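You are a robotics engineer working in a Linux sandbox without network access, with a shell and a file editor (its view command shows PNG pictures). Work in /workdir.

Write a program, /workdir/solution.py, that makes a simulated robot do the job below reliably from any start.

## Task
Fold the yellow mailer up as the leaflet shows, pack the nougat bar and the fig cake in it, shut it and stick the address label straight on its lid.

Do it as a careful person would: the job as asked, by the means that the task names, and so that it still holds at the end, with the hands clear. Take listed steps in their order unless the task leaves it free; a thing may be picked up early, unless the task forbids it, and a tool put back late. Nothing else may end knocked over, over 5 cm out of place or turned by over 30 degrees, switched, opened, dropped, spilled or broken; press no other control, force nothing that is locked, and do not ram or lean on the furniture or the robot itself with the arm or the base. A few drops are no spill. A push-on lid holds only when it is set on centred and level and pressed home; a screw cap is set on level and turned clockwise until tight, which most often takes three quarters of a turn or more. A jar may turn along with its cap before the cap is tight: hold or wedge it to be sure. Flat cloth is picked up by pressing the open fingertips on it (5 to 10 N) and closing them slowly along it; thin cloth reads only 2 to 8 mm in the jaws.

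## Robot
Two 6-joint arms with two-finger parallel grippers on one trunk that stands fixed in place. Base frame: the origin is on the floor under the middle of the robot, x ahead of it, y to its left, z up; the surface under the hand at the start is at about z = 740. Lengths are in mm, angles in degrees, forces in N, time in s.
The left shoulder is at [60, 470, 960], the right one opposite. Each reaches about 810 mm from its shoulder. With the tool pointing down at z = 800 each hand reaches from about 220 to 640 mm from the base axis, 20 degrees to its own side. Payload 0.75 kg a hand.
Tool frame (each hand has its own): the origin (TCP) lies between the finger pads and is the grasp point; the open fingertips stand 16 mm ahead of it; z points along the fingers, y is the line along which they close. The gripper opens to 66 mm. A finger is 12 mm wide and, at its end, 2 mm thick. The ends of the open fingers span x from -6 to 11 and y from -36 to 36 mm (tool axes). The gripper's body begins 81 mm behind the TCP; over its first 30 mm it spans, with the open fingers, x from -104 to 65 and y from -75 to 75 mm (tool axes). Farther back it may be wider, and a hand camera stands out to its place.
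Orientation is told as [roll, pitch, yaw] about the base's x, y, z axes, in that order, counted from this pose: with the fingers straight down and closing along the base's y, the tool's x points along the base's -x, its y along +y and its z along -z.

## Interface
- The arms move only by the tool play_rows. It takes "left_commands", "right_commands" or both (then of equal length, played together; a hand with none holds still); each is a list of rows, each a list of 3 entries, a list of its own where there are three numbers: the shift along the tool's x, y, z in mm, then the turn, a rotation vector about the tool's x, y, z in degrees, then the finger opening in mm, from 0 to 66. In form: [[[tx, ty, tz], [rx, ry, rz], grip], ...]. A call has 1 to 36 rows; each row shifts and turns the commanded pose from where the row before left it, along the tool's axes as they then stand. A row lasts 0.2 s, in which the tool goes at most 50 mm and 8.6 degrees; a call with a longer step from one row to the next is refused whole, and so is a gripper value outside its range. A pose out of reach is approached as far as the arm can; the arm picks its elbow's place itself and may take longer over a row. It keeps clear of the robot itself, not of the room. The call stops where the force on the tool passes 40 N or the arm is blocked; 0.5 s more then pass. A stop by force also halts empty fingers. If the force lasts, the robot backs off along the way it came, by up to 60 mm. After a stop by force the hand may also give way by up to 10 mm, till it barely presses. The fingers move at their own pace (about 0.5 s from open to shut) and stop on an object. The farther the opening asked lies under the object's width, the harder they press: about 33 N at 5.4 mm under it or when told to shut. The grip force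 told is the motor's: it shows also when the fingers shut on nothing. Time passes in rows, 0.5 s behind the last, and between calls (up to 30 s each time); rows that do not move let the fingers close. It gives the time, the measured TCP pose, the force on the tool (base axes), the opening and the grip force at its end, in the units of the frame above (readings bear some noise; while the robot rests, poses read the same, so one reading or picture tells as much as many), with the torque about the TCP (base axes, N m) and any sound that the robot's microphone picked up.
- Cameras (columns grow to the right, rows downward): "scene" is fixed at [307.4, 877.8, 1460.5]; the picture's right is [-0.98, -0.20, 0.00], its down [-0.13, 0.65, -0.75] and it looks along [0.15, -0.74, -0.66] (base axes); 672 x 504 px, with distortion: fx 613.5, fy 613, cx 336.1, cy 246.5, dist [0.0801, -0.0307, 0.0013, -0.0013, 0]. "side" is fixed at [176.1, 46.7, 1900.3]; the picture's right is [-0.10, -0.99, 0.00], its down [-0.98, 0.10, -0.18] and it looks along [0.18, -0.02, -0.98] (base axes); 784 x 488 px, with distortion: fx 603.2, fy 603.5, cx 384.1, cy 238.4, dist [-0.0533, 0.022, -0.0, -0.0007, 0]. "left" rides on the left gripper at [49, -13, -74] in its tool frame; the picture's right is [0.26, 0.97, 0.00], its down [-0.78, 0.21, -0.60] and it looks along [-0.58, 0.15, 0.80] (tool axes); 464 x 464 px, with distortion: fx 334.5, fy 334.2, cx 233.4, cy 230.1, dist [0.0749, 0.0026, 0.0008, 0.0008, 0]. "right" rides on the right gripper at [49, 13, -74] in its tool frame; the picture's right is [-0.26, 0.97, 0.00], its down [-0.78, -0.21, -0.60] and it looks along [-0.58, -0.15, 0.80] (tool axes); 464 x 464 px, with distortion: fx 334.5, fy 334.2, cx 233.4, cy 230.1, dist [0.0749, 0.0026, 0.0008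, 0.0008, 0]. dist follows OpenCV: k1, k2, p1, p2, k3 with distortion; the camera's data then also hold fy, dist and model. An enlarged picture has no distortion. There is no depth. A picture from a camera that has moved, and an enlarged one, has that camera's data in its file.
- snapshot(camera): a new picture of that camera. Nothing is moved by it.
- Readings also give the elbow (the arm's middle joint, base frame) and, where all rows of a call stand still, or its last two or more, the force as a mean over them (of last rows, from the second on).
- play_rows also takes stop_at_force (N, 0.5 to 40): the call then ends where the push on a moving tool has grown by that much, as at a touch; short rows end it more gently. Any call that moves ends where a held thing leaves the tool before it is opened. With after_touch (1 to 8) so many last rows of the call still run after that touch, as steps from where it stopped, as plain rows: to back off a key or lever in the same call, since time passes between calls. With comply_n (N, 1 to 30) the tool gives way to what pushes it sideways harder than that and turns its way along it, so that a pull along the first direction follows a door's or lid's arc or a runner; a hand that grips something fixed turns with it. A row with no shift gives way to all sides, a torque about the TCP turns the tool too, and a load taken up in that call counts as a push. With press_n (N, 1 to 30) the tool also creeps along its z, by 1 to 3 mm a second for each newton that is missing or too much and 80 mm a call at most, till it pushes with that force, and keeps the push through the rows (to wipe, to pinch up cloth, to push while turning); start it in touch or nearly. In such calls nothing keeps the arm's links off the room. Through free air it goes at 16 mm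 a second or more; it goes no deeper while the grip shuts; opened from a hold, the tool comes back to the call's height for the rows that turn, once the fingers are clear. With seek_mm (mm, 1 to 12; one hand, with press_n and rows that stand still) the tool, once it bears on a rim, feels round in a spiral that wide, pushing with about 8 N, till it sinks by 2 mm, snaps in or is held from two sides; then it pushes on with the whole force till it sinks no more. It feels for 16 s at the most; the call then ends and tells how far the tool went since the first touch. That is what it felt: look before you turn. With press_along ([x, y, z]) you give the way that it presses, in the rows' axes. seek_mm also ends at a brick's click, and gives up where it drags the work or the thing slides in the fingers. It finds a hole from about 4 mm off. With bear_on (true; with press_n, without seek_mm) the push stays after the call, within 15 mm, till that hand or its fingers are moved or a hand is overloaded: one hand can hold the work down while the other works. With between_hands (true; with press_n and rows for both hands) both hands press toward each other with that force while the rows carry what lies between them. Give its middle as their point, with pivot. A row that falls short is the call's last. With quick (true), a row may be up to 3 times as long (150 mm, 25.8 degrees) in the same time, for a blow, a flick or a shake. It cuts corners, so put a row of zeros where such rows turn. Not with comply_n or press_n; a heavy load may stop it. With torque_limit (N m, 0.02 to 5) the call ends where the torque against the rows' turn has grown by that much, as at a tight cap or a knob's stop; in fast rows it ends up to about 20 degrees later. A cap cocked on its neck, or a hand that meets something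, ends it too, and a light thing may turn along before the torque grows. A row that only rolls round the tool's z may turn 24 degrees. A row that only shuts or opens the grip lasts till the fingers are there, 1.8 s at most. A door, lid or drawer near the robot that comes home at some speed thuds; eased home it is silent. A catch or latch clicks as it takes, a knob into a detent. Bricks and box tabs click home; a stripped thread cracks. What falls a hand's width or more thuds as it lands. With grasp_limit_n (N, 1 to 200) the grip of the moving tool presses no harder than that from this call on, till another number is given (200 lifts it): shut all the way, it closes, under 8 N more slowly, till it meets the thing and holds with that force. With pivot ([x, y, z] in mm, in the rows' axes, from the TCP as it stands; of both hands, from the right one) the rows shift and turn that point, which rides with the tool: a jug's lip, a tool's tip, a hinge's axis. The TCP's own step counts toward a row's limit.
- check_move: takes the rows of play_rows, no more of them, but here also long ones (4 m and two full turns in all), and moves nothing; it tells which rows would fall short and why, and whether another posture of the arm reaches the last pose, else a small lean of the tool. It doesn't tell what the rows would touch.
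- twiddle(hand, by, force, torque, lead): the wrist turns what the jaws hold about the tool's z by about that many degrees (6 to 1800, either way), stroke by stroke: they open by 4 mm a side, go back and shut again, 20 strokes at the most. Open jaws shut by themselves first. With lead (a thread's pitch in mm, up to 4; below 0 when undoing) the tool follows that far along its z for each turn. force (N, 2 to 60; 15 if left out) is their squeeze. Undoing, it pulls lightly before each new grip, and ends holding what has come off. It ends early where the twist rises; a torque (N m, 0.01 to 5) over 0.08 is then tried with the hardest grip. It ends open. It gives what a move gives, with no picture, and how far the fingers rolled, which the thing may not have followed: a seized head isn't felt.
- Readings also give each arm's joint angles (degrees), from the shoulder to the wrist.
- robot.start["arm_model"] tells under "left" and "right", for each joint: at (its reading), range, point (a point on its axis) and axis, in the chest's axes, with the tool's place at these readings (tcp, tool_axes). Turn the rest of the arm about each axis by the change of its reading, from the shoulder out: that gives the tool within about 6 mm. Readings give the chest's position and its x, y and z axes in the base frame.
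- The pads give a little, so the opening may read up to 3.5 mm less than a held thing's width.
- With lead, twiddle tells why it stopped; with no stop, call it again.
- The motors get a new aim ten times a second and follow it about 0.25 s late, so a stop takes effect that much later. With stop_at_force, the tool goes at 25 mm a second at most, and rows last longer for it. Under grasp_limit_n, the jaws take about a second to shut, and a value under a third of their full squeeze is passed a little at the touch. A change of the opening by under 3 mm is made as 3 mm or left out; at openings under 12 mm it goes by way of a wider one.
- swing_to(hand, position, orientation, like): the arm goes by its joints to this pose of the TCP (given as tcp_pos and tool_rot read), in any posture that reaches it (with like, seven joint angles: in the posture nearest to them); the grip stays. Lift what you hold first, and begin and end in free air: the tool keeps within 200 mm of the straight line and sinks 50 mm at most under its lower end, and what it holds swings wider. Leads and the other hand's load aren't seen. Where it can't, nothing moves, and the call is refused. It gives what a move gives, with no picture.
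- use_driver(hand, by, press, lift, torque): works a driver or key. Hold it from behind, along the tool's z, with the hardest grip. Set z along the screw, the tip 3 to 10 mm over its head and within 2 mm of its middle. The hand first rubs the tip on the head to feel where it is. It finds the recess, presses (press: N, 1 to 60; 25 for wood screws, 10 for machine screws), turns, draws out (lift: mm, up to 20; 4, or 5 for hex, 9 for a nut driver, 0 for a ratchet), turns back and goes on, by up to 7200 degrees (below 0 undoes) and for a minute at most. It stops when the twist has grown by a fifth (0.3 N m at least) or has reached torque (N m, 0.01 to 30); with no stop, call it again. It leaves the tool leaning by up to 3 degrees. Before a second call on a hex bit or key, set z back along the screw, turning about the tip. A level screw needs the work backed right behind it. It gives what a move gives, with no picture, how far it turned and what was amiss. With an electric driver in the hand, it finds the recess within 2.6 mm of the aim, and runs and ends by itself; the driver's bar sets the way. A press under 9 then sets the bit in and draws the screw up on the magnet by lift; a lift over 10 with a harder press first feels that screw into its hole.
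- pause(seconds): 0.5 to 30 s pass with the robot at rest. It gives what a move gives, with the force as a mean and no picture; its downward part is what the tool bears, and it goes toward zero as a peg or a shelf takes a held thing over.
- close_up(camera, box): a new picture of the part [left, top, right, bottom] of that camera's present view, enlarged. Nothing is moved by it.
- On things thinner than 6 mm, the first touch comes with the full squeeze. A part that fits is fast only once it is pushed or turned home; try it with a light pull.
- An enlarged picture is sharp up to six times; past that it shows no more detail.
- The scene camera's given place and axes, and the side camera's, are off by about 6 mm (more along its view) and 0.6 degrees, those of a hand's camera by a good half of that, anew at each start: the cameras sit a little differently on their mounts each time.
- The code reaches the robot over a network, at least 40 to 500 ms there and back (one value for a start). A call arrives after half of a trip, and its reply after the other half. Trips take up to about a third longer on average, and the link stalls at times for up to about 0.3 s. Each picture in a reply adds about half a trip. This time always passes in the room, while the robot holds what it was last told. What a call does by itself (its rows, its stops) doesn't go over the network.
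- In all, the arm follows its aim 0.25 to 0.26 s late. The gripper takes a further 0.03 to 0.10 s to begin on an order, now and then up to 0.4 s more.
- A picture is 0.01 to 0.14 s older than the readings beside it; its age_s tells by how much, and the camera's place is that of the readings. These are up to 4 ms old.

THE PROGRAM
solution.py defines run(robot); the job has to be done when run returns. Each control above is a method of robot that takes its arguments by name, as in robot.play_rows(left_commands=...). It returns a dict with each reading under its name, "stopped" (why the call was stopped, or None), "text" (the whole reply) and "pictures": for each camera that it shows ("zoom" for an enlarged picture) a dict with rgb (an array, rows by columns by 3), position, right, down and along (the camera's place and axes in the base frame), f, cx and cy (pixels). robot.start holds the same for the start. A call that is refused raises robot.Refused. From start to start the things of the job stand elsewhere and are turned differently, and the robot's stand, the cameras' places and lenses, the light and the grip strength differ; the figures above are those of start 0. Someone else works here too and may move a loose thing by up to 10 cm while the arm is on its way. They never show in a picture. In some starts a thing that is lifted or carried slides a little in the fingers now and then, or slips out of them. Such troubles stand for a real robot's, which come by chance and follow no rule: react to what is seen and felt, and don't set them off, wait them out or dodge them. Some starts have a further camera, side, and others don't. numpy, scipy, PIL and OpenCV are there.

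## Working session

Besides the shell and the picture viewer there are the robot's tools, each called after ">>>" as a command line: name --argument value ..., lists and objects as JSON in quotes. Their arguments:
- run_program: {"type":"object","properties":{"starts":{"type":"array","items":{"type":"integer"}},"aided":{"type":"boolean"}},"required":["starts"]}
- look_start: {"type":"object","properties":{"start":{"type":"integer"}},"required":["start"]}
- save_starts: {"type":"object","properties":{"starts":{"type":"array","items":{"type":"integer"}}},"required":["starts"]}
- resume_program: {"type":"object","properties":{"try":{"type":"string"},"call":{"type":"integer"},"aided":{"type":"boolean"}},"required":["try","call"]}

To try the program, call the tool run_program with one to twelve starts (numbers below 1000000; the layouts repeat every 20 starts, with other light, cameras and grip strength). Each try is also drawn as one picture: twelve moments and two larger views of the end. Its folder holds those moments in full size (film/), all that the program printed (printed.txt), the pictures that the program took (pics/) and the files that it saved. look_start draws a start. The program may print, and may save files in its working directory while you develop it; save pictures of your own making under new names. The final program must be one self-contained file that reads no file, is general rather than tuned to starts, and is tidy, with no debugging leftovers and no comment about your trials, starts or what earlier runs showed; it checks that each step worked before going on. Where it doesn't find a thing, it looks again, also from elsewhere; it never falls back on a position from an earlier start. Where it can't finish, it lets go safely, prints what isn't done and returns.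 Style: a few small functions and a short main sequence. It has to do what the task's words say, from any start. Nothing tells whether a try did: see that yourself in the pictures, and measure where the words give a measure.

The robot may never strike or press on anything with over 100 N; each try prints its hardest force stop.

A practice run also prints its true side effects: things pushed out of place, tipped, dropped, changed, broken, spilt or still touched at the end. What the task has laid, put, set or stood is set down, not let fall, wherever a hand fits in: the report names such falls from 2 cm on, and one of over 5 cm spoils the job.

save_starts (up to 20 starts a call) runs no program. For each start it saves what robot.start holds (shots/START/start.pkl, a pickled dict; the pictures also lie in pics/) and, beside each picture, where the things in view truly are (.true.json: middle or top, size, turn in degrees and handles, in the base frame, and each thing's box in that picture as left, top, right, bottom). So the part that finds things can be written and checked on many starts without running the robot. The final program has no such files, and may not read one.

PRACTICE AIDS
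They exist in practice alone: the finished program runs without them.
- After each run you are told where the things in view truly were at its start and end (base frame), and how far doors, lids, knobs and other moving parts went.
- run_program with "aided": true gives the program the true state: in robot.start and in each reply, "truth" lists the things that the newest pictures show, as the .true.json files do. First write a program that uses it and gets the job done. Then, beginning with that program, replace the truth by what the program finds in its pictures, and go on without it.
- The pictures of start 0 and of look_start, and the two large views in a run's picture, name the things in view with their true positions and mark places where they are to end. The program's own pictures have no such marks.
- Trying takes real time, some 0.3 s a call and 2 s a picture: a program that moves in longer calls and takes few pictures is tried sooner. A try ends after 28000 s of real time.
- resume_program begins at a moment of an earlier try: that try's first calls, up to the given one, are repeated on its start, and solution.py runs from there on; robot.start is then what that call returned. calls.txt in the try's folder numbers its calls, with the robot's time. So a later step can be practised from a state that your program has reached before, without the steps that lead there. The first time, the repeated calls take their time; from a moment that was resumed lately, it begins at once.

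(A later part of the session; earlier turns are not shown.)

```bash
cd /workdir && cat src/e_*.py src/f_*.py src/g_*.py
```

```text
STIFFNESS=np.array([2.8,3.6,6.5,1.,2.2,.25])
LAG_RISING=np.array([.2,.85,.4,.3,.35,.3])
LAG_FALLING=np.array([-.2,-1.45,-.55,-.3,-.45,-.3])
ROW_LIMIT=np.array([49,8.5])
NO_FORCE=np.zeros(3)
SIGHT=unit([0,-.25,1])
PLATE=np.array([[-200,-700,815],[172,700,845]])
HAND_POINTS=np.unique(np.concatenate([(piece[:,None]*t+piece*(1-t)).reshape(-1,3) for piece in hand_shape(50) for t in (.25,.5)]).round(),axis=0)
class Aim(NamedTuple):
    """A tool pose, the opening of the fingers (None leaves it) and the force that the tool is to exert there."""
    pose:np.ndarray
    grip:float=None
    force:np.ndarray=NO_FORCE
def rows_between(A,B,grip,count):
    steps=[inv(blend(A,B,i/count))@blend(A,B,(i+1)/count) for i in range(count)]
    return [[step[:3,3].tolist(),rotvec(step[:3,:3]).tolist(),float(grip)] for step in steps]
def box_gap(points,low,high): return np.linalg.norm(np.maximum(np.maximum(low-points,points-high),0),axis=-1).min()
def rod_gap(points,a,b): return np.linalg.norm(points-a-np.outer(np.clip((points-a)@(b-a)/((b-a)@(b-a)),0,1),b-a),axis=1).min()
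class Arm:
    """One soft arm. Its motors are led by what friction and the wanted force will take."""
    def __init__(self,bench,hand):
        self.bench=bench; self.hand=hand; self.grip=self.width(); self.hold=self.picked_at=None; self.way=np.zeros(6); self.forget_aim()
    def forget_aim(self):
        self.q=self.sprung=self.sent=self.joints(); self.force=NO_FORCE; self.bias=np.zeros(6)
    def joints(self): return told_joints(self.bench.reading,self.hand)
    def width(self): return self.bench.reading[self.hand+'_width']
    def squeeze(self): return self.bench.reading[self.hand+'_gripper_force']
    def at(self): return self.bench.rig.tool(self.hand,self.joints())
    def aim(self): return self.bench.rig.tool(self.hand,self.q)
    def solve(self,M,near=None):
        q=self.bench.rig.joints(self.hand,M,near)
        if not within_limits(q): raise Trouble(f'the {self.hand} hand cannot reach {M[:3,3].round()}')
        return q
    def reaches(self,M):
        q=self.bench.rig.joints(self.hand,M); return within_limits(q,4) and q[2]>28 and q[4]>15 and self.plate_gap(q)>8
    def plate_gap(self,q): return box_gap(apply(forward(self.hand,q),HAND_POINTS),*PLATE)
    def lead(self,q,force):
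        """What to tell the motors so that the joints get to q and the tool exerts a force."""
        sprung=q+jacobian(self.hand,q)[:3].T@force/1000/STIFFNESS
        self.way=np.clip(self.way+(sprung-self.sprung)/.25,-1,1); self.q,self.sprung,self.force=q,sprung,force
        return sprung+self.bias+(LAG_RISING*(1+self.way)+LAG_FALLING*(1-self.way))/2
    def go(self,*aims,**options): self.bench.go({self:list(aims)},**options)
    def set_grip(self,width,wait=3,**options): self.go(Aim(self.aim(),width,self.force),wait=wait,**options)
    def unload(self): self.go(Aim(self.aim()))
    def back_off(self,distance): self.go(Aim(self.aim()@shift(0,0,-distance)))
    def rise(self,height): self.go(Aim(shift(0,0,height)@self.aim()))
    def trim(self): self.bias=self.bias+(self.q-self.joints())/2
    def settle(self,tries=3):
        """Works off what is left between the tool and its aim."""
        for _ in range(tries):
            if apart(self.at(),self.aim())[0]<1.2: return
            error=self.q-self.joints(); turning=(np.abs(error)>.12)&(error*self.way<=0)
            self.way=np.where(turning,np.sign(error),self.way)
            self.bench.send({self:[(np.where(turning,self.q+.8*np.where(error>0,LAG_RISING,LAG_FALLING),self.sent+error),self.grip)]})
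    def body(self,q,width):
        """Convex pieces of the gripper and the arm in the base frame."""
        tool=self.bench.rig.tool(self.hand,q); joints=links(self.hand,q)[1]; cube=corners(*[(-23,23)]*3)
        return [apply(tool,piece) for piece in hand_shape(width)]+[np.r_[joints[i]+cube,joints[i+1]+cube] for i in (1,2)]
    def gap(self,q,width,obstacles,floor=TABLE):
        """Least distance of the gripper and the forearm from some points, the table and the robot's own plate."""
        tool=self.bench.rig.tool(self.hand,q); local=apply(inv(tool),obstacles); pieces=hand_shape(width)
        own=apply(tool,np.concatenate(pieces)); joints=links(self.hand,q)[1]
        gaps=[box_gap(local,piece.min(0),piece.max(0)) for piece in pieces]
        return min(*gaps,rod_gap(obstacles,joints[2],joints[3])-40,own[:,2].min()-floor,self.plate_gap(q))
    def route(self,M,width):
        """Joint angles along the shortest of a few detours to a pose that keeps clear of everything."""
        obstacles=self.bench.obstacles(self); goal=self.solve(M); rig=self.bench.rig; routes=[]
        raised=lambda A:[[]]+[[rig.joints(self.hand,shift(*offset)@A)] for offset in ((0,0,60),(0,0,150),(-50,60*SIDE[self.hand],110))]
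        for leave in raised(self.aim()):
            for arrive in raised(M):
                for middle in ([],[self.solve(self.rest)]):
                    keys=[self.q,*leave,*middle,*arrive,goal]
                    if all(map(within_limits,keys[1:])): routes.append(between(keys,[3.5,3.5,4,7,7,8]))
        ends=self.gap(self.q,width,obstacles),self.gap(goal,width,obstacles); best=-np.inf,None
        for path in sorted(routes,key=len):
            ramp=np.arange(len(path)); wanted=np.minimum(np.minimum(ends[0]+3*ramp,ends[1]+3*ramp[::-1])-2,25)
            margin=min(self.gap(q,width,obstacles)-least for q,least in zip(path,wanted))
            if margin>best[0]+2: best=margin,path
            if margin>=0: break
        note('   route',self.hand,len(best[1]),'margin %.0f'%best[0],np.round(ends),only=best[0]<0 or min(ends)<8)
        return best[1]
    def travel(self,aim,wait=0):
        """Goes to a pose through free air, in whatever way the joints need."""
        grip=self.grip if aim.grip is None else aim.grip
        self.bench.run({self:[(q,grip,NO_FORCE) for q in self.route(aim.pose,max(grip,self.grip))]},wait)
    def idle(self): return apart(self.aim(),self.rest)[0]<40
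    def park(self):
        if not self.idle(): self.travel(Aim(self.rest))
    def mirrored(self,R):
        """For the right hand, the mirror image of an orientation meant for the left one."""
        flip=np.diag([1,SIDE[self.hand],1]); return flip@R@flip
    def view_pose(self,target,R,distance):
        """Free tool pose with the given orientation from which the camera looks at a target, or past it; else None."""
        camera=pose([0,0,0],R)@self.bench.rig.mount[self.hand]; obstacles=self.bench.obstacles(self)
        position=np.clip(target-apply(camera,SIGHT*distance),[230,-600,830],[560,600,1100])
        for share in np.arange(0,.8,.1):
            M=pose(position+share*([340,200*SIDE[self.hand],900]-position),R)
            if self.reaches(M) and self.gap(self.solve(M),66,obstacles)>35: return M
    def view_poses(self,target,distance,tilt):
        """Free poses for looking at a target from several sides, the best aimed first."""
        outward=np.degrees(np.arctan2(*(target-shoulder(self.hand))[1::-1])); mount=self.bench.rig.mount[self.hand]
        poses=[self.view_pose(target,lean(tilt,outward+turn,-90),distance) for turn in (0,50,-50,100,-100)]
        miss=lambda M:np.linalg.norm(apply(inv(M@mount),target)-distance*SIGHT)//30
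        return sorted([M for M in poses if M is not None],key=miss)
class Arms:
    """Both arms, and the link to the robot."""
    def __init__(self,robot):
        self.robot=robot; self.reading=robot.start; self.rig=Rig(robot.start); self.heard=''
        self.arms={hand:Arm(self,hand) for hand in HANDS}
    def go(self,aims,step=25,turn=7,wait=0,**options):
        """Moves arms together along straight lines through their aims."""
        aims={arm:[aim] if isinstance(aim,Aim) else aim for arm,aim in aims.items()}; paths={arm:[] for arm in aims}
        last={arm:(Aim(arm.aim(),arm.grip,arm.force),arm.q) for arm in aims}
        for i in range(max(map(len,aims.values()))):
            legs={arm:(*last[arm],way[min(i,len(way)-1)]) for arm,way in aims.items()}
            count=max(int(max(*apart(a.pose,b.pose)/[step,turn],np.linalg.norm(b.force-a.force)/6,1)+.99) for a,_,b in legs.values())
            for arm,(a,q,b) in legs.items():
                grip=a.grip if b.grip is None else b.grip
                for t in np.arange(1,count+1)/count:
                    q=arm.solve(blend(a.pose,b.pose,t),q); paths[arm].append((q,grip,a.force+(b.force-a.force)*t))
                last[arm]=Aim(b.pose,grip,b.force),q
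        self.run(paths,wait,**options)
    def follow(self,aims_at,values,step=40,**options):
        """Moves arms through the aims that a function gives for each of some values."""
        aims=[aims_at(value) for value in values]
        self.go({arm:[entry[arm] for entry in aims] for arm in aims[0]},step,**options)
    def run(self,paths,wait=0,**options):
        self.send({arm:[(arm.lead(q,force),grip) for q,grip,force in path+path[-1:]*wait] for arm,path in paths.items()},**options)
    def send(self,orders,**options):
        """Plays lists of motor angles and openings, in as few calls as fit."""
        done=0; length=max(map(len,orders.values()))
        while done<length:
            rows={arm:[] for arm in orders}; source=[]
            while done<length:
                legs={arm:(forward(arm.hand,arm.sent),forward(arm.hand,order[done][0])) for arm,order in orders.items()}
                count=max(int(max(apart(*leg)/ROW_LIMIT))+1 for leg in legs.values())
                if source and len(source)+count>36: break
                for arm,order in orders.items():
                    arm.sent,arm.grip=order[done]; rows[arm]+=rows_between(*legs[arm],arm.grip,count)
                source+=[done]*count; done+=1
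            self.reading=self.robot.play_rows(**{arm.hand+'_commands':rows[arm] for arm in rows},**options)
            self.heard+=str(self.reading.get('heard','')); why=self.reading['stopped'] or ''
            if 'left the tool' in why:
                done=source[int(why.split('row ')[1].split()[0])-1]
                for arm in self.arms.values():
                    orders.setdefault(arm,[(arm.sent,arm.grip)]*length); arm.sent=arm.joints()
            elif why or 'short' in self.reading['text']:
                for arm in self.arms.values(): arm.forget_aim()
                note('TEXT',[x for x in self.reading['text'].split('\n') if 'short' in x]); raise Trouble(why or 'an arm fell short of its aim')
CELL=10
MAP_X,MAP_Y,MAP_Z=np.arange(220,800,CELL),np.arange(-480,680,CELL),TABLE+np.arange(2,280,20)
VOXELS=corners(MAP_X,MAP_Y,MAP_Z).reshape(len(MAP_X),len(MAP_Y),len(MAP_Z),3)
BLANK_MIDDLE=np.array([0,50,0])
WORK_SPACE=corners(np.arange(250,620,40),np.arange(-200,260,40),[TABLE,TABLE+100])
CALIBRATION_VIEWS=((0,-58,-60,380),(10,-58,10,340),(35,-58,35,300),(35,-108,-20,300),(-15,-58,-100,300),(40,-3,-160,300),(15,-58,170,340),(30,-58,120,260))
class Bench(Arms):
    """The arms with what they know of the table: the mailer, and the space that was seen to be empty."""
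    def __init__(self,robot):
        super().__init__(robot); self.mailer=None; self.empty=np.zeros(VOXELS.shape[:3],bool)
        self.lens={name:Camera(picture) for name,picture in robot.start['pictures'].items()}
        for arm in self.arms.values(): arm.rest=self.rest_pose(arm)
    def rest_pose(self,arm):
        """A pose beside the work from which the hand's camera sees it and the arm hides the least from the fixed ones."""
        def hidden(M):
            cameras=[Camera(self.robot.start['pictures'][name]) for name in self.rig.fixed]
            for camera in cameras:
                for piece in arm.body(arm.solve(M),66): camera.hide(piece)
            return -sum(camera.sample(WORK_SPACE)[1].mean() for camera in cameras)-abs(M[1,3])/4000
        places=[np.array([x,y*SIDE[arm.hand],1000]) for x in (250,330,450) for y in (310,420)]
        return min([pose(place,lean(10,np.degrees(np.arctan2(*(MIDDLE-place)[1::-1])),-90)) for place in places],key=hidden)
    def picture(self,name,points=None):
        """A new picture of a hand's camera, or a fixed camera's close-up of some points."""
        if name in HANDS:
            camera=Camera(self.robot.snapshot(camera=name)['pictures'][name]); camera.play=2.
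            camera.pose=self.rig.camera(name,self.arms[name].joints())
        else:
            pixels=self.lens[name].project(points,self.rig.fixed[name]); size=self.lens[name].size
            box=np.r_[np.clip(pixels.min(0)-20,0,size-60),np.clip(pixels.max(0)+20,60,size)]
            camera=Camera(self.robot.close_up(camera=name,box=box.tolist())['pictures']['zoom']); camera.pose=self.rig.fixed[name]
        for hand,arm in self.arms.items():
            for piece in arm.body(arm.joints(),arm.width())[:6 if hand==name else None]: camera.hide(piece,3 if hand==name else 6)
        camera.hide(corners(np.linspace(*PLATE[:,0],9),np.linspace(*PLATE[:,1],29),PLATE[:,2])); camera.name=name
        return camera
    def pictures(self,points):
        """New pictures of some points by all cameras that have them in view."""
        def sees(hand):
            return self.lens[hand].sample(points,self.rig.camera(hand,self.arms[hand].joints()))[1].mean()>.25
        return [self.picture(name,points) for name in [*self.rig.fixed,*filter(sees,HANDS)]]
    def carve(self,camera):
        """Notes as empty the space through which a picture shows the table or the flat blank."""
        camera.rgb=cv2.blur(camera.rgb,(3,3)); colour,shown=camera.sample(VOXELS); eye=camera.pose[:3,3]
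        foot=eye+(VOXELS-eye)*((eye[2]-TABLE)/np.maximum(eye[2]-VOXELS[...,2:],1))
        on_blank=np.linalg.norm(foot-apply(self.mailer.pose,BLANK_MIDDLE),axis=-1)<260
        self.empty|=shown&(bare_table(colour,camera.rgb)|on_blank&(like_card(colour)>.6))
    def heights(self):
        """How many levels of the map may be filled over each place."""
        return ndimage.grey_opening(np.cumprod(~self.empty,axis=2).sum(2),2)
    def things(self):
        """Points on the surface of whatever stands round the mailer."""
        filled=np.arange(len(MAP_Z))<self.heights()[...,None]; surface=filled&~ndimage.binary_erosion(filled,border_value=1)
        return VOXELS[surface&(np.indices(filled.shape).sum(0)%2==0)]+10*EZ
    def obstacles(self,arm):
        """Points on all that an arm has to keep clear of."""
        other=self.arms[HANDS[arm.hand=='left']]; pieces=other.body(other.q,other.grip)
        points=[piece+(piece[::-1]-piece)*share for piece in pieces for share in (0,.15,.3,.45)]
        if self.mailer is not None: points+=[self.mailer.points(),self.things()]
        return np.concatenate(points)
    def fit(self,cameras,doubt,or_else=()):
        """Fits the mailer to some pictures, and searches round its believed place if they don't bear it out there."""
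        mailer=self.mailer; doubt=np.r_[doubt,list(mailer.doubt.values())]; fits=[Fit(cameras,Mailer(mailer.pose,mailer.angles|other),doubt) for other in ({},*or_else)]
        fit=max(fits,key=lambda fit:fit.support()+3*(fit is fits[0]))
        if fit.score()<.7:
            fit=max(fit,Fit(cameras,Mailer(search_mailer(cameras,mailer,128,40),mailer.angles),doubt),key=Fit.score)
        rivals=[other for other in fits if other.support()>fit.support()-6 and other.differs(fit)]
        fit.sure=fit.score()>.6 and not rivals; note('   rivals',[round(other.support(),1) for other in fits],only=bool(rivals))
        return fit
    def look(self,tag='',aloft=False,by=None,or_else=(),spare=None):
        """Updates the belief about the mailer; or_else lists other angles that its creases may have taken.

        With by, it is placed as that arm's own camera has it. In doubt, a resting or spare arm looks from elsewhere.
        """
        doubt=(10,10,10,3,3,4) if aloft else (8,8,1 if by else .5,.4,.4,3); cameras=self.pictures(self.mailer.points())
        for camera in cameras:
            if by: camera.play=.2 if camera.name==by.hand else 3.
        fit=self.fit(cameras,doubt,or_else)
        for arm in self.arms.values():
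            if not fit.sure and (arm.idle() or arm is spare):
                for M in arm.view_poses(self.mailer.pose[:3,3],330,0)[:1]:
                    arm.travel(Aim(M),wait=1); fit=self.fit(self.pictures(self.mailer.points()),doubt,or_else)
                    if arm is not spare: arm.park()
        checked(self,fit,tag)
        if fit.score()<.55: raise Trouble('the mailer is not where it should be')
        seen=fit.mailer(); self.mailer.pose=seen.pose; self.mailer.angles=seen.angles
        if not aloft: self.mailer.pose=pose(seen.pose[:3,3] if by else [*seen.pose[:2,3],TABLE],Rz(yaw_of(seen.pose)))
        for name,spread in zip(NAMES[1:],fit.spread[6:]): self.mailer.doubt[name]=max(spread,min(self.mailer.doubt[name],4))
        for arm in self.arms.values():
            if arm.hold: arm.hold.renew()
    def find_blank(self):
        """Finds the flat blank, and by it where the fixed cameras truly are."""
        cameras=[self.picture(name,VOXELS[:45,15:90,0].reshape(-1,3)-[100,0,0]) for name in [*self.rig.fixed,*HANDS]]
        places=corners(np.arange(100,700,8),np.arange(-350,450,8),[TABLE])
        card=places[sum(like_card(colour)*shown for colour,shown in (camera.sample(places) for camera in cameras))>.5]
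        if len(card)<300: raise Trouble('there is no flat mailer in view')
        guess=Mailer(pose(np.median(card,axis=0),np.eye(3))); self.mailer=Mailer(search_mailer(cameras,guess,128,180))
        doubt=np.r_[15,15,12,.7,.7,3,list(self.mailer.doubt.values())]
        for name in self.rig.fixed:
            camera=self.picture(name,self.mailer.points()); fit=Fit([camera],self.mailer,doubt)
            note('fixed',name,round(fit.score(),2),fit.change[:6],fit.spread[:6])
            if fit.score()>.4: self.rig.fixed[name]=camera.pose=self.mailer.pose@inv(fit.mailer().pose)@camera.pose
        for name,where in self.rig.fixed.items():
            first=Camera(self.robot.start['pictures'][name]); first.pose=where
            self.carve(first); self.carve(self.picture(name,VOXELS[::5,::5,0].reshape(-1,3)))
        self.empty|=panel_at(apply(inv(self.mailer.pose),VOXELS))>=0
    def calibrate(self,arm):
        """Shows the flat blank to a hand's camera from many postures, to learn how the arm's readings err."""
        used=0
        for view in (None,*CALIBRATION_VIEWS):
            M=arm.view_pose(apply(self.mailer.pose,BLANK_MIDDLE),arm.mirrored(lean(*view[:3])),view[3]) if view else arm.rest
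            if M is None: continue
            arm.travel(Aim(M,66),wait=1); camera=self.picture(arm.hand); camera.play=.01
            doubt=np.r_[np.repeat([15,4] if used<3 else [8,2],3),list(self.mailer.doubt.values())]
            guess=Mailer(search_mailer([camera],self.mailer,64,16)); fit=Fit([camera],guess,doubt)
            if used>2 and apart(fit.mailer().pose,self.mailer.pose)[0]>10 or fit.score()<.6:
                self.look('moved?'); fit=Fit([camera],Mailer(search_mailer([camera],self.mailer,64,16)),doubt)
            note('view',arm.hand,round(fit.score(),2),len(fit.matched),change_between(fit.mailer().pose,self.mailer.pose,self.mailer.pose[:3,3]),arm.q.round())
            if fit.score()>.6:
                self.rig.add_view(arm.hand,arm.joints(),fit,self.mailer.pose); used+=1
                if used in (1,3,5): self.mailer.pose=self.rig.solve()@self.mailer.pose
                camera.pose=self.mailer.pose@inv(fit.mailer().pose)@camera.pose; self.carve(camera)
        if used<4: raise Trouble(f'the {arm.hand} camera does not make out the mailer')
        self.mailer.pose=self.rig.solve()@self.mailer.pose; arm.park()
STAGE=np.array([450,10,-100])
PLACES=np.arange(275,520,10),np.arange(-120,200,10),np.arange(-180,180,10)
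DRAG_SPOTS=[(side*x,y) for side in (1,-1) for x,y in ((128,0),(190,0),(120,85),(120,-85),(108,183),(45,256))]
def blank_pose(place):
    """Pose of the flat blank whose middle lies at x, y and a turn."""
    return on_table(*place)@shift(*-BLANK_MIDDLE)
def blank_place(mailer): return np.r_[apply(mailer.pose,BLANK_MIDDLE)[:2],yaw_of(mailer.pose)]
def crowding(bench):
    """For each of the places, how hard the flat blank would crowd the other things there."""
    free=bench.heights()==0; free[:3]=True
    room=CELL*(ndimage.distance_transform_edt(free)-ndimage.distance_transform_edt(~free))
    rim=MARK_PLACE[MARK_BEYOND<0][::3]-BLANK_MIDDLE; middles=corners(*PLACES[:2],[0])-[MAP_X[0],MAP_Y[0],0]; costs=[]
    for yaw in PLACES[2]:
        cells=(middles[:,None]+rim@Rz(yaw).T)[...,:2].transpose(2,0,1)/CELL
        costs.append((np.maximum(25-ndimage.map_coordinates(room,cells,order=1,mode='nearest'),0)**2).sum(1)/25)
    return np.array(costs).T.reshape([len(axis) for axis in PLACES])
def plan_drag(bench):
    """Places that lead the blank through free room to where its front wall can be raised."""
    cost=crowding(bench); grid=corners(*PLACES).reshape(*cost.shape,3); steps=corners(*[(-1,0,1)]*3).astype(int)
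    goal=np.unravel_index((cost+(((grid-STAGE)/[3.5,8,3])**2).sum(-1)).argmin(),cost.shape); lengths=np.linalg.norm(steps,axis=1)
    left=np.full(cost.shape,1e6)
    for _ in range(80):
        left[goal]=0; left=ndimage.grey_erosion(left,structure=-lengths.reshape(3,3,3),mode='wrap')+cost/20+.01; left[[0,-1]]=left[:,[0,-1]]=1e6
    left[goal]=0; here=blank_place(bench.mailer); offset=grid-here; offset[...,2]=wrap(offset[...,2])
    cell=np.unravel_index((np.linalg.norm(offset,axis=-1)+left/1e3).argmin(),cost.shape); path=[here]
    while cell!=goal and len(path)<100:
        near=(cell+steps)%cost.shape; cell=tuple(near[(left[tuple(near.T)]+lengths+1e3*(lengths==0)).argmin()])
        path.append(np.r_[grid[cell][:2],path[-1][2]+wrap(grid[cell][2]-path[-1][2])])
def drag_aim(arm,place,spot,height,force=0):
    point=apply(blank_pose(place),[*spot,height])
    return Aim(tip(point,Ry(np.interp(point[0],[260,380],[25,0]))@arm.mirrored(lean(20,-90,180))),0,-force*EZ)
def drag_spots(bench,path):
    """Two spots far apart on the blank's small flaps that the hands can follow along a path; None if there are none."""
    things=bench.things(); places=[*path[::2],path[-1]]
    def free(arm,spot):
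        poses=[drag_aim(arm,place,spot,3).pose for place in places]
        return all(arm.reaches(M) and arm.gap(arm.solve(M),0,things,0)>18 for M in poses)
    def spread(pair):
        ways=np.array([Rz(place[2])[:2,:2]@np.subtract(*pair) for place in places])
        return min(ways[:,1].min()+100,np.linalg.norm(ways[0]),300)-abs(ways[:,0]).max()/10
    left,right=[[spot for spot in DRAG_SPOTS if free(arm,spot)] for arm in bench.arms.values()]
    pair=max([(a,b) for a in left for b in right],key=spread,default=None)
    return pair if pair and spread(pair)>150 else None
def drag(bench,path):
    """Leads the flat blank along some places, or the first of them, with a fingertip of each hand."""
    while (spots:=drag_spots(bench,path)) is None:
        if len(path)<3: raise Trouble('the hands cannot get at the flat mailer')
        path=path[:-1]
    path=ndimage.uniform_filter1d(np.r_[path[:1],path,path[-1:]],3,axis=0,mode='nearest'); note('spots',spots,path[-1])
    def aims(place,*how): return {arm:drag_aim(arm,place,spot,*how) for arm,spot in zip(bench.arms.values(),spots)}
    for arm,aim in aims(path[0],45).items(): arm.travel(aim)
    bench.go(aims(path[0],12)); bench.go(aims(path[0],3),step=5); bench.go(aims(path[0],3,6))
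    bench.follow(lambda place:aims(place,3,6),path,step=5,wait=1); tr(bench,'dragged')
    bench.go(aims(path[-1],3)); bench.go(aims(path[-1],45)); bench.mailer.pose=blank_pose(path[-1]); bench.look('dragged')
def lane(bench,x,y,left=235,right=240,reach=85):
    """The y nearest to a wanted one that leaves so much room to the things on the left and on the right, about some x."""
    things=bench.things(); ys=things[np.abs(things[:,0]-x)<reach,1]
    low,high=ys[ys<-120].max(initial=-999)+right,ys[ys>120].min(initial=999)-left; note('lane',x,y,low,high)
    return np.clip(np.clip(y,low,high) if low<high else (2*low+high)/3,y-50,y+60)
def place_blank(bench):
    for _ in range(12):
        path=plan_drag(bench); way=np.abs(path-path[0]); note('plan',path[0],path[-1],len(path))
        if (way[-1]<[14,18,8]).all(): return
        drag(bench,path[np.cumprod((way<[150,150,52]).all(1))>0])
    raise Trouble('the flat mailer does not follow the fingers')
```

```bash
cd /workdir && cat src/h_*.py src/i_*.py src/j_*.py src/k_*.py
```

```text
class End:
    """The mailer as one hand has it before it: that hand's end is +x, so that one set of moves serves both."""
    def __init__(self,bench,hand):
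        self.bench=bench; self.hand=hand; self.near=bench.arms[hand]; self.far=bench.arms[HANDS[hand=='left']]
        self.flip=np.diag([-SIDE[hand],1,1,1.]); self.flip_tool=np.diag([1,-SIDE[hand],1,1.])
    def other(self): return End(self.bench,self.far.hand)
    def name(self,panel): return panel if panel in PANELS else f'{self.hand} {panel}'
    def named(self,**angles): return {self.name(panel):angle for panel,angle in angles.items()}
    def __getitem__(self,panel): return self.bench.mailer.angles[self.name(panel)]
    def __setitem__(self,panel,angle): self.bench.mailer.bend(self.name(panel),angle)
    def panel(self,panel): return self.flip@panel_poses(self.bench.mailer.angles)[self.name(panel)]@self.flip
    def local(self,M): return inv(self.bench.mailer.pose@self.flip)@M@self.flip_tool
    def aim(self,M,grip=None,force=NO_FORCE):
        """The aim in the base frame for a tool pose and a force in this end's frame."""
        frame=self.bench.mailer.pose@self.flip; return Aim(frame@M@self.flip_tool,grip,frame[:3,:3]@force)
class Hold:
    """A hand's pinch on one panel of the mailer."""
    def __init__(self,end,panel,grasp=None):
        self.end=end; self.panel=panel; self.grasp=grasp; end.near.hold=self
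        if grasp is None: self.renew()
    def renew(self): self.grasp=inv(self.end.panel(self.panel))@self.end.local(self.end.near.aim())
    def pose(self): return self.end.aim(self.end.panel(self.panel)@self.grasp).pose
def pinch(x,y,heading,camera_side):
    """Tool pose that takes the flat blank by its faces at x, y."""
    return tip([x,y,CARD/2],axes(Rz(heading)@EX,x=camera_side*Rz(heading)@EY))
def shut_on(end,panel,grasp=None):
    """Shuts the fingers on a panel, and makes sure by their opening that they have it."""
    arm=end.near; least,most=(6,12) if panel=='outer' else (1,4.5); arm.set_grip(0); tr(end.bench,'pinched '+panel)
    if not least<arm.width()<most: raise Trouble(f'the {arm.hand} hand missed the {panel} panel')
    Hold(end,panel,grasp)
def take(end,panel,grasp):
    """Goes to a panel along the fingers and pinches it. The grasp is the tool's pose on the flat blank."""
    arm=end.near; around=end.aim(end.panel(panel)@grasp,30)
    arm.travel(Aim(around.pose@shift(0,0,-72),30)); arm.go(around,step=15); arm.settle(); shut_on(end,panel,grasp)
def let_go(arm,width=26,distance=70):
    arm.hold=None; arm.unload(); arm.set_grip(width); arm.back_off(distance)
def carry(bench,where=None,press=3,step=12,turn=4,wait=0,along=dict,**angles):
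    """Moves the mailer to a pose and its creases to some angles; the hands that pinch it go along."""
    mailer=bench.mailer; start=mailer.pose; where=start if where is None else where
    holders=[arm for arm in bench.arms.values() if arm.hold]; bends={name:(mailer.angles[name],angle) for name,angle in angles.items()}
    distance,angle=apart(start,where); count=int(max(distance/step,(angle+max([abs(b-a) for a,b in bends.values()],default=0))/turn))+1
    def aims(share):
        mailer.pose=blend(start,where,share)
        for name,(a,b) in bends.items(): mailer.bend(name,a+(b-a)*share)
        return {arm:Aim(arm.hold.pose(),0,-press*EZ) for arm in holders}|along()
    bench.follow(aims,np.arange(1,count+1)/count,wait=wait)
    for arm in holders:
        if arm.width()<.8: arm.hold=None; raise Trouble(f'the mailer slipped out of the {arm.hand} hand')
def polar(radius,angle,beside=0): return Ry(-angle)@[radius,0,-beside]
def raise_front(end):
    """One hand lifts the blank's front edge, rolls a fingertip under it, pushes the wall up and pinches it.

    The other hand holds the blank down: behind the back crease while the edge hangs by friction, then on the base.
    """
    bench=end.bench; lifter,holder=end.near,end.far; place_blank(bench); front=pose([30,-59,CARD/2],Rz(-90))
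    def hold(height,force=NO_FORCE,rock=9):
        return end.aim(finger([24,70,height],Rz(12)@Rx(-rock)@lean(40,0,90),66,EY),66,force)
    def corner(point,tilt,skew,yaw,width,force):
        R=Rz(yaw)@Ry(tilt)@axes(-EZ,y=EX)@Ry(skew); return end.aim(front@pose(point-R@[-3,width/2,14.5],R),width,front[:3,:3]@force)
    def stand(height,force=NO_FORCE): return corner(np.array([64.5,0,height-CARD/2]),5,2,-8,30,force)
    def arc(key):
        angle,radius,inward,upward,*posture,rock=key; end['front']=angle
        return {lifter:corner(polar(radius,angle,CARD/2),*posture,polar(-inward,angle,-upward)),holder:hold(5,-(2+.5*inward)*EY-17*EZ,rock)}
    def move(*keys): bench.follow(arc,keys,step=8,turn=4); tr(bench,'front %d'%keys[-1][0],TRUTH.get('back'),TRUTH.get('@front',{}).get('centre'))
    holder.travel(hold(37)); lifter.travel(stand(35),wait=1); bench.look('edge',by=lifter)
    bench.go({holder:hold(12),lifter:stand(8)}); holder.settle(2); lifter.settle(2)
    bench.go({holder:[hold(5),hold(5,-17*EZ)],lifter:[stand(0),stand(0,-6*EZ)]},step=4)
    move((0,60,16,-2,5,2,-8,30,9)); move((4,60,16,1,5,2,-8,30,9),(13,60,16,1,5,2,-8,30,9))
    move((13,60,16,1,5,-20,-8,30,9),(13,60,16,1,18,-20,13,30,9))
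    move((20,59.5,13,3,25,-20,13,30,8),(26,59.5,10,6,26,-20,13,30,3))
    move(*[(*key,7,26,-20,13,30,-1) for key in ((32,59,8),(40,58,6),(50,56,5))],(60,52,4,7,24,-17,6,30,-1),(72,45,0,7,18,-15,0,30,-1))
    bench.look('pushed',or_else=[{'front':0}])
    if end['front']<45: raise Trouble('the front wall slipped off the finger')
    move(*[(72,radius,0,6,18,-15,0,width,-1) for radius,width in ((43,20),(36,12),(36,6),(36,2.8))])
    shut_on(end,'front'); holder.go(hold(15)); holder.back_off(130); holder.park(); bench.look('front held')
def crease_front(end):
    """Bends the front wall far enough over to make it stay up."""
    bench=end.bench; carry(bench,front=90,press=7); carry(bench,on_table(330,lane(bench,330,45),-88),front=100)
    carry(bench,front=144,press=8,wait=1); tr(bench,'over'); carry(bench,front=95); bench.look('creased')
def sloped(x,y,height,slope,roll):
    """Pose of the blank lifted at its front, with its far end on the table."""
    return on_table(x,y,-90)@about([-62,0,0],Ry(-roll))@shift(0,0,height)@about([0,59,0],Rx(-slope))
BACK_GRASP=pinch(80,89,214,1)
def hand_over(end,y):
    """The other hand holds the blank up by its front wall, so that this one can take the back wall."""
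    bench=end.bench; arm=end.near
    for slope,x,aside in ((8,345,10),(16,340,5),(25,330,-10),(37,305,-31)):
        carry(bench,sloped(x,y+aside,225.5*cos_sin(slope)[1],slope,slope*.4),0,20,6,front=np.interp(slope,[0,37],[90,58]))
    tr(bench,'tipped'); bench.mailer.pose=end.far.at()@inv(end.far.aim())@bench.mailer.pose
    end['back']=15; around=shift(0,0,-6)@end.panel('back')@BACK_GRASP
    arm.travel(end.aim(shift(0,0,30)@around@shift(0,0,-80),60))
    arm.go(end.aim(around@shift(0,0,-70)),end.aim(around),step=15); arm.settle(); tr(bench,'around')
    arm.go(end.aim(end.panel('back')@BACK_GRASP,0)); shut_on(end,'back',BACK_GRASP)
    carry(bench,sloped(335,y,85,15,5),0,front=75,back=45); tr(bench,'half')
def raise_back(end):
    bench=end.bench; y=lane(bench,410,20,right=265,reach=120)
    if end['back']<45: hand_over(end,y)
    else: take(end,'back',BACK_GRASP)
    carry(bench,on_table(390,y+10,-90),front=92,back=80); tr(bench,'down')
    let_go(end.far,24,60); end.far.park(); carry(bench,back=108,press=8,wait=1); tr(bench,'over'); carry(bench,back=91)
    carry(bench,on_table(455,lane(bench,465,30,left=255),-90)); carry(bench,press=12,wait=1); bench.look('walls')
def fold_ear(end,wall,farthest):
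    """Pushes the ear of the front or back wall in, and beyond, so that it stays there."""
    bench=end.bench; arm=end.near; ear=wall+' ear'; sign=1 if wall=='back' else -1; slant=cos_sin(end[wall])[0]
    def aims(angle):
        end[ear]=np.clip(angle,0,178); by=lambda *values:np.interp(angle,[0,60,90,160],values); height=by(21,22,23,23)
        R=Rz(sign*by(5,-2,-6,-18 if wall=='back' else -9))@Ry(by(52,55,58,62))@axes(-EZ,x=EX)
        point=[95,59-CARD/2+height*slant,height]+Rz(-angle)@[by(42,41,40,37),by(10,5,5,4),0]
        return {arm:end.aim(tip(point*[1,sign,1],R),0)}
    before=end[ear]; start=aims(min(before,60)-18)[arm].pose; end[ear]=before
    arm.travel(Aim(shift(0,0,75)@start@shift(0,0,-35),0)); arm.go(Aim(shift(0,0,20)@start@shift(0,0,-15)),Aim(start),step=15)
    bench.follow(aims,np.ravel(between([[min(before,60)-18],[farthest]],8)),wait=1); tr(bench,'ear in')
    bench.follow(aims,np.ravel(between([[farthest],[72]],6))); end[ear]=80; arm.back_off(30); arm.rise(60)
    bench.look(ear,or_else=[end.named(**{ear:0})],spare=arm)
def under_side(end):
    """Gets a finger under the side's flaps while the other hand tips the mailer, and keeps it under their edge as it is set down."""
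    bench=end.bench; arm=end.near; flat=bench.mailer.pose; frame=flat@end.flip; by_back_wall=end.far.hold.panel=='back'
    if by_back_wall: y,height,tipped=24,16,flat@about([0,-59,0],Rx(36))
    else: y,height,tipped=0,72,shift(0,0,52)@frame@about([-100,0,0],Ry(-12))@end.flip
    def at(x,z): return Aim(frame@tip([x,y,z],Ry(42)@axes(-EZ,x=-EY))@end.flip_tool,0)
    def under_edge():
        x,_,z=apply(inv(frame)@bench.mailer.pose@end.flip,[98,y*1.5,0]); return {arm:at(x+np.sqrt(121**2-(height+30-z)**2)-12,height)}
    arm.travel(at(255,height+60)); carry(bench,tipped,2,wait=1,**{'back':76} if by_back_wall else {}); tr(bench,'tipped')
    arm.go(at(234,height),under_edge()[arm],step=12); tr(bench,'at edge')
    carry(bench,flat,10,step=8,along=under_edge,**{'back':80} if by_back_wall else {}); tr(bench,'lowered')
    return [(8,2,2,35,y,42,0,0,0,0),(30,4,4,24,y-10,42,0,0,0,0)] if by_back_wall else [(50,5,5,22,y,42,0,0,0,0)]
def roll_side(end):
    """Raises the outer wall and rolls the inner one over the ears, with one finger holding the front wall upright.

    A key gives the three creases' angles; where the finger is on the inner wall; the hand's leans, turn and opening; and its push.
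    """
    bench=end.bench; arm=end.near; slip=0; front_is_loose=end.far.hold.panel=='back'; sprung=end['top'],end['inner']
    def aims(key):
        end['outer'],top,inner,radius,y,outward,forward,yaw,width,force=key; end['top'],end['inner']=np.maximum((top,inner),sprung)
        flap=end.panel('inner'); R=Ry(outward)@Rx(forward)@Rz(-yaw)@axes(-EZ,x=-EY); force=max(force,6*(end['top']>top+15))
        return {arm:end.aim(tip(apply(flap,[164+radius,y+slip,-1.5]),R,-width/2),width,force*flap[:3,2])}
    def spanning(top,inner,radius,y,reach,height,force):
        """The key at which the second finger is so far in front of the first, and at this height."""
        top_now,inner_now=np.maximum((top,inner),sprung); drop=61.6+6.8*cos_sin(top_now)[0]+radius*cos_sin(top_now+inner_now)[0]-height
        return 90,top,inner,radius,y,4,np.degrees(np.arctan2(drop,reach)),-92,min(np.hypot(drop,reach),66),force
    def move(tag,*more,wait=1):
        keys.extend(more); bench.follow(aims,between(keys,[5,6,6,4,6,6,6,7,6,4]),wait=wait); del keys[:-1]; tr(bench,tag)
    if end['outer']<25: keys=under_side(end)
    else:
        keys=[(end['outer']-15,*sprung,20,-6,48,0,0,0,0)]; start=aims(keys[0])[arm]
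        arm.travel(Aim(shift(0,0,30)@start.pose@shift(0,0,-40),0)); arm.go(start,step=15)
    move('half',(60,8,6,17,-6,48,0,0,0,0)); bench.look('half',or_else=[end.named(outer=0,top=0,inner=0)])
    if end['outer']<40: raise Trouble('the side flaps slipped off the finger')
    if front_is_loose: carry(bench,press=12,back=87); bench.look('wall')
    move('up',(78,16,8,19,-38,30,8,-30,0,0),(90,34,10,19,-41,6,8,-92,0,3))
    for ear in ('front ear','back ear'): bench.mailer.bend(end.name(ear),90,2)
    bench.look('up')
    move('open',spanning(38,10,18,-41,66,68,3),wait=3); move('over',spanning(42,10,18,-40,54,39,3)); end['front']=88
    move('upright',spanning(54,12,17,-34,29,46.5,3))
    for tried in range(3*front_is_loose):
        bench.look('upright',or_else=[{'front':55}]); miss=88-end['front']
        if miss>16: raise Trouble('the finger missed the front wall')
        if abs(miss)<2.4 or tried==2: break
        slip+=miss; move('again',keys[0])
    move('flat',spanning(88,12,16,-34,28.8,41.3,7)); move('locked',spanning(98,18,18,-34,29.2,40,10)); slip=0
    move('swung',spanning(98,20,20,-34,54,37,8),(90,98,22,20,-32,4,12,-140,56,8),(90,98,24,20,-30,10,10,-180,45,7)); bench.look('swung')
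    move('deep',(90,92,40,32,-30,8,8,-180,52,3),(90,90,50,45,-30,6,6,-180,52,2)); move('rolled',(90,88,72,46,-28,3,4,-180,27,1)); move('home',(90,88,82,46,-26,0,2,-180,17,0))
    seat_tabs(end)
def seat_tabs(end):
    """Clamps the rolled wall and rocks the hand, bearing down more each time, till the tabs click into the base."""
    bench=end.bench; arm=end.near; bench.heard=''
    def rock(tilt,x=95,force=0):
        arm.go(end.aim(tip([x,-26,17],Ry(tilt)@Rx(2)@axes(-EZ,x=EY)),0,-force*EZ),turn=2,wait=1); tr(bench,'rock %d %d'%(tilt,force))
    for tilt in (3,6,9,12): rock(tilt,90+tilt/3)
    for force in (0,6,10,13,13,13):
        rock(0,force=force); rock(-7,force=force)
        if 'click' in bench.heard: break
        rock(7,force=force)
    else: raise Trouble(f'the tabs of the {end.hand} wall do not click')
    end['top']=end['inner']=90; arm.unload(); arm.set_grip(30); arm.back_off(70); bench.look('rolled')
def press_top(end):
    """Presses the rolled wall down, so that its tabs go home."""
    def at(height,force=0): return end.aim(tip([92,-15,height],axes(-EZ,x=EY)),0,-force*EZ)
    arm=end.near; arm.go(at(75),at(68)); arm.settle(); arm.go(at(62),at(62,18),step=4,wait=1); tr(end.bench,'pressed'); arm.go(at(62),at(100))
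    for panel in ('outer','top','inner','front ear','back ear','front','back'): end.bench.mailer.bend(end.name(panel),90,.5 if ' ' in end.name(panel) else 1.5)
def take_side(end):
    """This hand takes hold of its finished side wall, and the other one lets go."""
    take(end,'outer',inv(end.panel('outer'))@tip([94.8,-20,18],Rx(6)@axes(-EZ,x=EY)))
    if end.far.hold: let_go(end.far,30,25); end.far.rise(60); end.far.back_off(45); end.far.park()
    end.bench.look('holds side')
def slide_to(bench,x,y):
    for arm in bench.arms.values():
        if not arm.hold: arm.park()
    carry(bench,on_table(x,y,-90)); carry(bench,press=12,wait=1); bench.look('slid')
def fold_wing(end):
    """Pushes a wing of the lid round with one finger and squeezes it flat with the other behind the lid.

    The mailer gives way to the push; the readings of the hand that holds it tell how far.
    """
    bench=end.bench; arm=end.near; R=Ry(68)@axes(-EZ,x=EX); lid=end['lid']; in_hand=inv(end.far.at())@bench.mailer.pose
    def aim(angle,force=0):
        end['wing']=max(angle,0); end['lid']=lid+np.interp(angle,[0,25,90],[0,6,0]); by=lambda *values:np.interp(angle,[0,40,90,135],values)
        point=apply(end.panel('lid'),[87,158,CARD/2])+Rz(-angle)@[by(34,33,31,30),by(6,4,3,1.5),0]; width=np.clip(64-point[1],8,66) if angle>30 else 20
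        return end.aim(finger(point,R,width,-EY),width,Rz(-angle)@EY*-force*by(0,1,1,.5))
    start=aim(-20); arm.travel(Aim(shift(0,0,40)@start.pose@shift(0,0,-50),start.grip)); arm.go(start,aim(-4),step=15)
    for angle in range(8,173,12):
        arm.go(aim(angle,6)); arm.trim(); held=end.far.at()@in_hand; bench.mailer.pose=on_table(*held[:2,3],yaw_of(held))
        tr(bench,'wing %d'%angle,held[:2,3],round(yaw_of(held)),TRUTH.get('yellow mailer',{}).get('yaw'))
    arm.bias=np.zeros(6); arm.set_grip(0); tr(bench,'wing flat')
    arm.go(*[aim(angle) for angle in range(164,70,-8)]); end['wing']=95; arm.back_off(50); bench.look('wing',or_else=[end.named(wing=20)],spare=arm)
    if end['wing']<84: raise Trouble(f'the {end.hand} wing does not stay folded')
def pin_down(end):
    """This hand holds the mailer down with the flanks of its open fingers on the wall's top, clear of the lid."""
    def at(x,height,force=0): return end.aim(tip([x,-14,height+5],Ry(75)@axes(-EZ,x=EX)),46,-force*EZ)
    arm=end.near
    if arm.force[2]<0 and not arm.hold: return
    if arm.hold: let_go(arm,24); arm.go(end.aim(shift(90,-30,30)@end.local(arm.aim())))
    arm.travel(at(150,90)); end.bench.look('pin'); arm.go(at(101,76),at(97,68)); arm.settle(); arm.go(at(96,62),at(96,62,15),step=4); tr(end.bench,'pinned')
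def unpin(arm): arm.unload(); arm.rise(12); arm.back_off(50)
def crease_tuck(end):
    bench=end.bench; arm=end.near; pin_down(end.other()); take(end,'tuck',pinch(71,255,172,-1))
    carry(bench,press=0,turn=6,wait=1,tuck=104,lid=0); tr(bench,'creased'); carry(bench,press=0,turn=6,tuck=62)
    let_go(arm,16,90); end['tuck']=52; bench.look('tuck')
def shut_lid(end):
    """Brings the lid down with a finger on each side of the tuck's crease, so that the tuck goes in behind the front wall."""
    bench=end.bench; arm=end.near; pin_down(end.other())
    def straddle(key):
        end['lid'],end['tuck'],radius,tilt,standoff,force,slack=key; lid=end.panel('lid')
        point=apply(end.panel('tuck'),[0,232.5+radius,-1-standoff]); width=(apply(lid,-EZ)-point)@lid[:3,2]/(Rx(tilt)@EY@lid[:3,2])
        width=np.clip(width+slack,1.8*slack,66)
        return end.aim(finger(point,Rx(tilt)@Ry(15)@axes(-EZ,x=EX),width,-EY),width,-force*lid[:3,1])
    def press(angle,force=8):
        end['lid']=angle
        return {arm:end.aim(finger(apply(end.panel('lid'),[0,196,-1]),Rx(20)@Ry(15)@axes(-EZ,x=EX),66,EY),66,-force*EZ)}
    keys=[(end['lid'],end['tuck'],33,5,15,0,25),(end['lid'],end['tuck'],33,5,0,0,20),(18,78,33,5,0,4,10),(42,103,33,5,0,5,0),(55,110,33,14,0,5,0),(64,110,32,20,0,5,0),(72,106,30,24,0,5,0)]
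    keys=[(max(key[0],min(end['lid'],55)),max(key[1],end['tuck']),*key[2:]) for key in keys]
    start=straddle(keys[0]); arm.travel(end.aim(shift(150,0,30)@end.local(start.pose),start.grip)); arm.go(Aim(shift(0,0,25)@start.pose),start)
    for key in between(keys,[5,9,9,9,30,9,8]): arm.go(straddle(key)); arm.trim(); tr(bench,'lid %d %d'%tuple(key[:2]))
    arm.bias=np.zeros(6); bench.go(press(72,4),wait=1); unpin(end.far); end.far.park(); bench.look('opened')
    bench.follow(press,np.arange(75,91,3)); bench.go(press(90,15),wait=1); tr(bench,'shut'); arm.rise(70); end['tuck']=90
    arm.park(); bench.look('shut',or_else=[{'lid':60,'tuck':70},{'lid':30,'tuck':70}])
    if end['lid']<76: raise Trouble('the lid does not stay shut')
```

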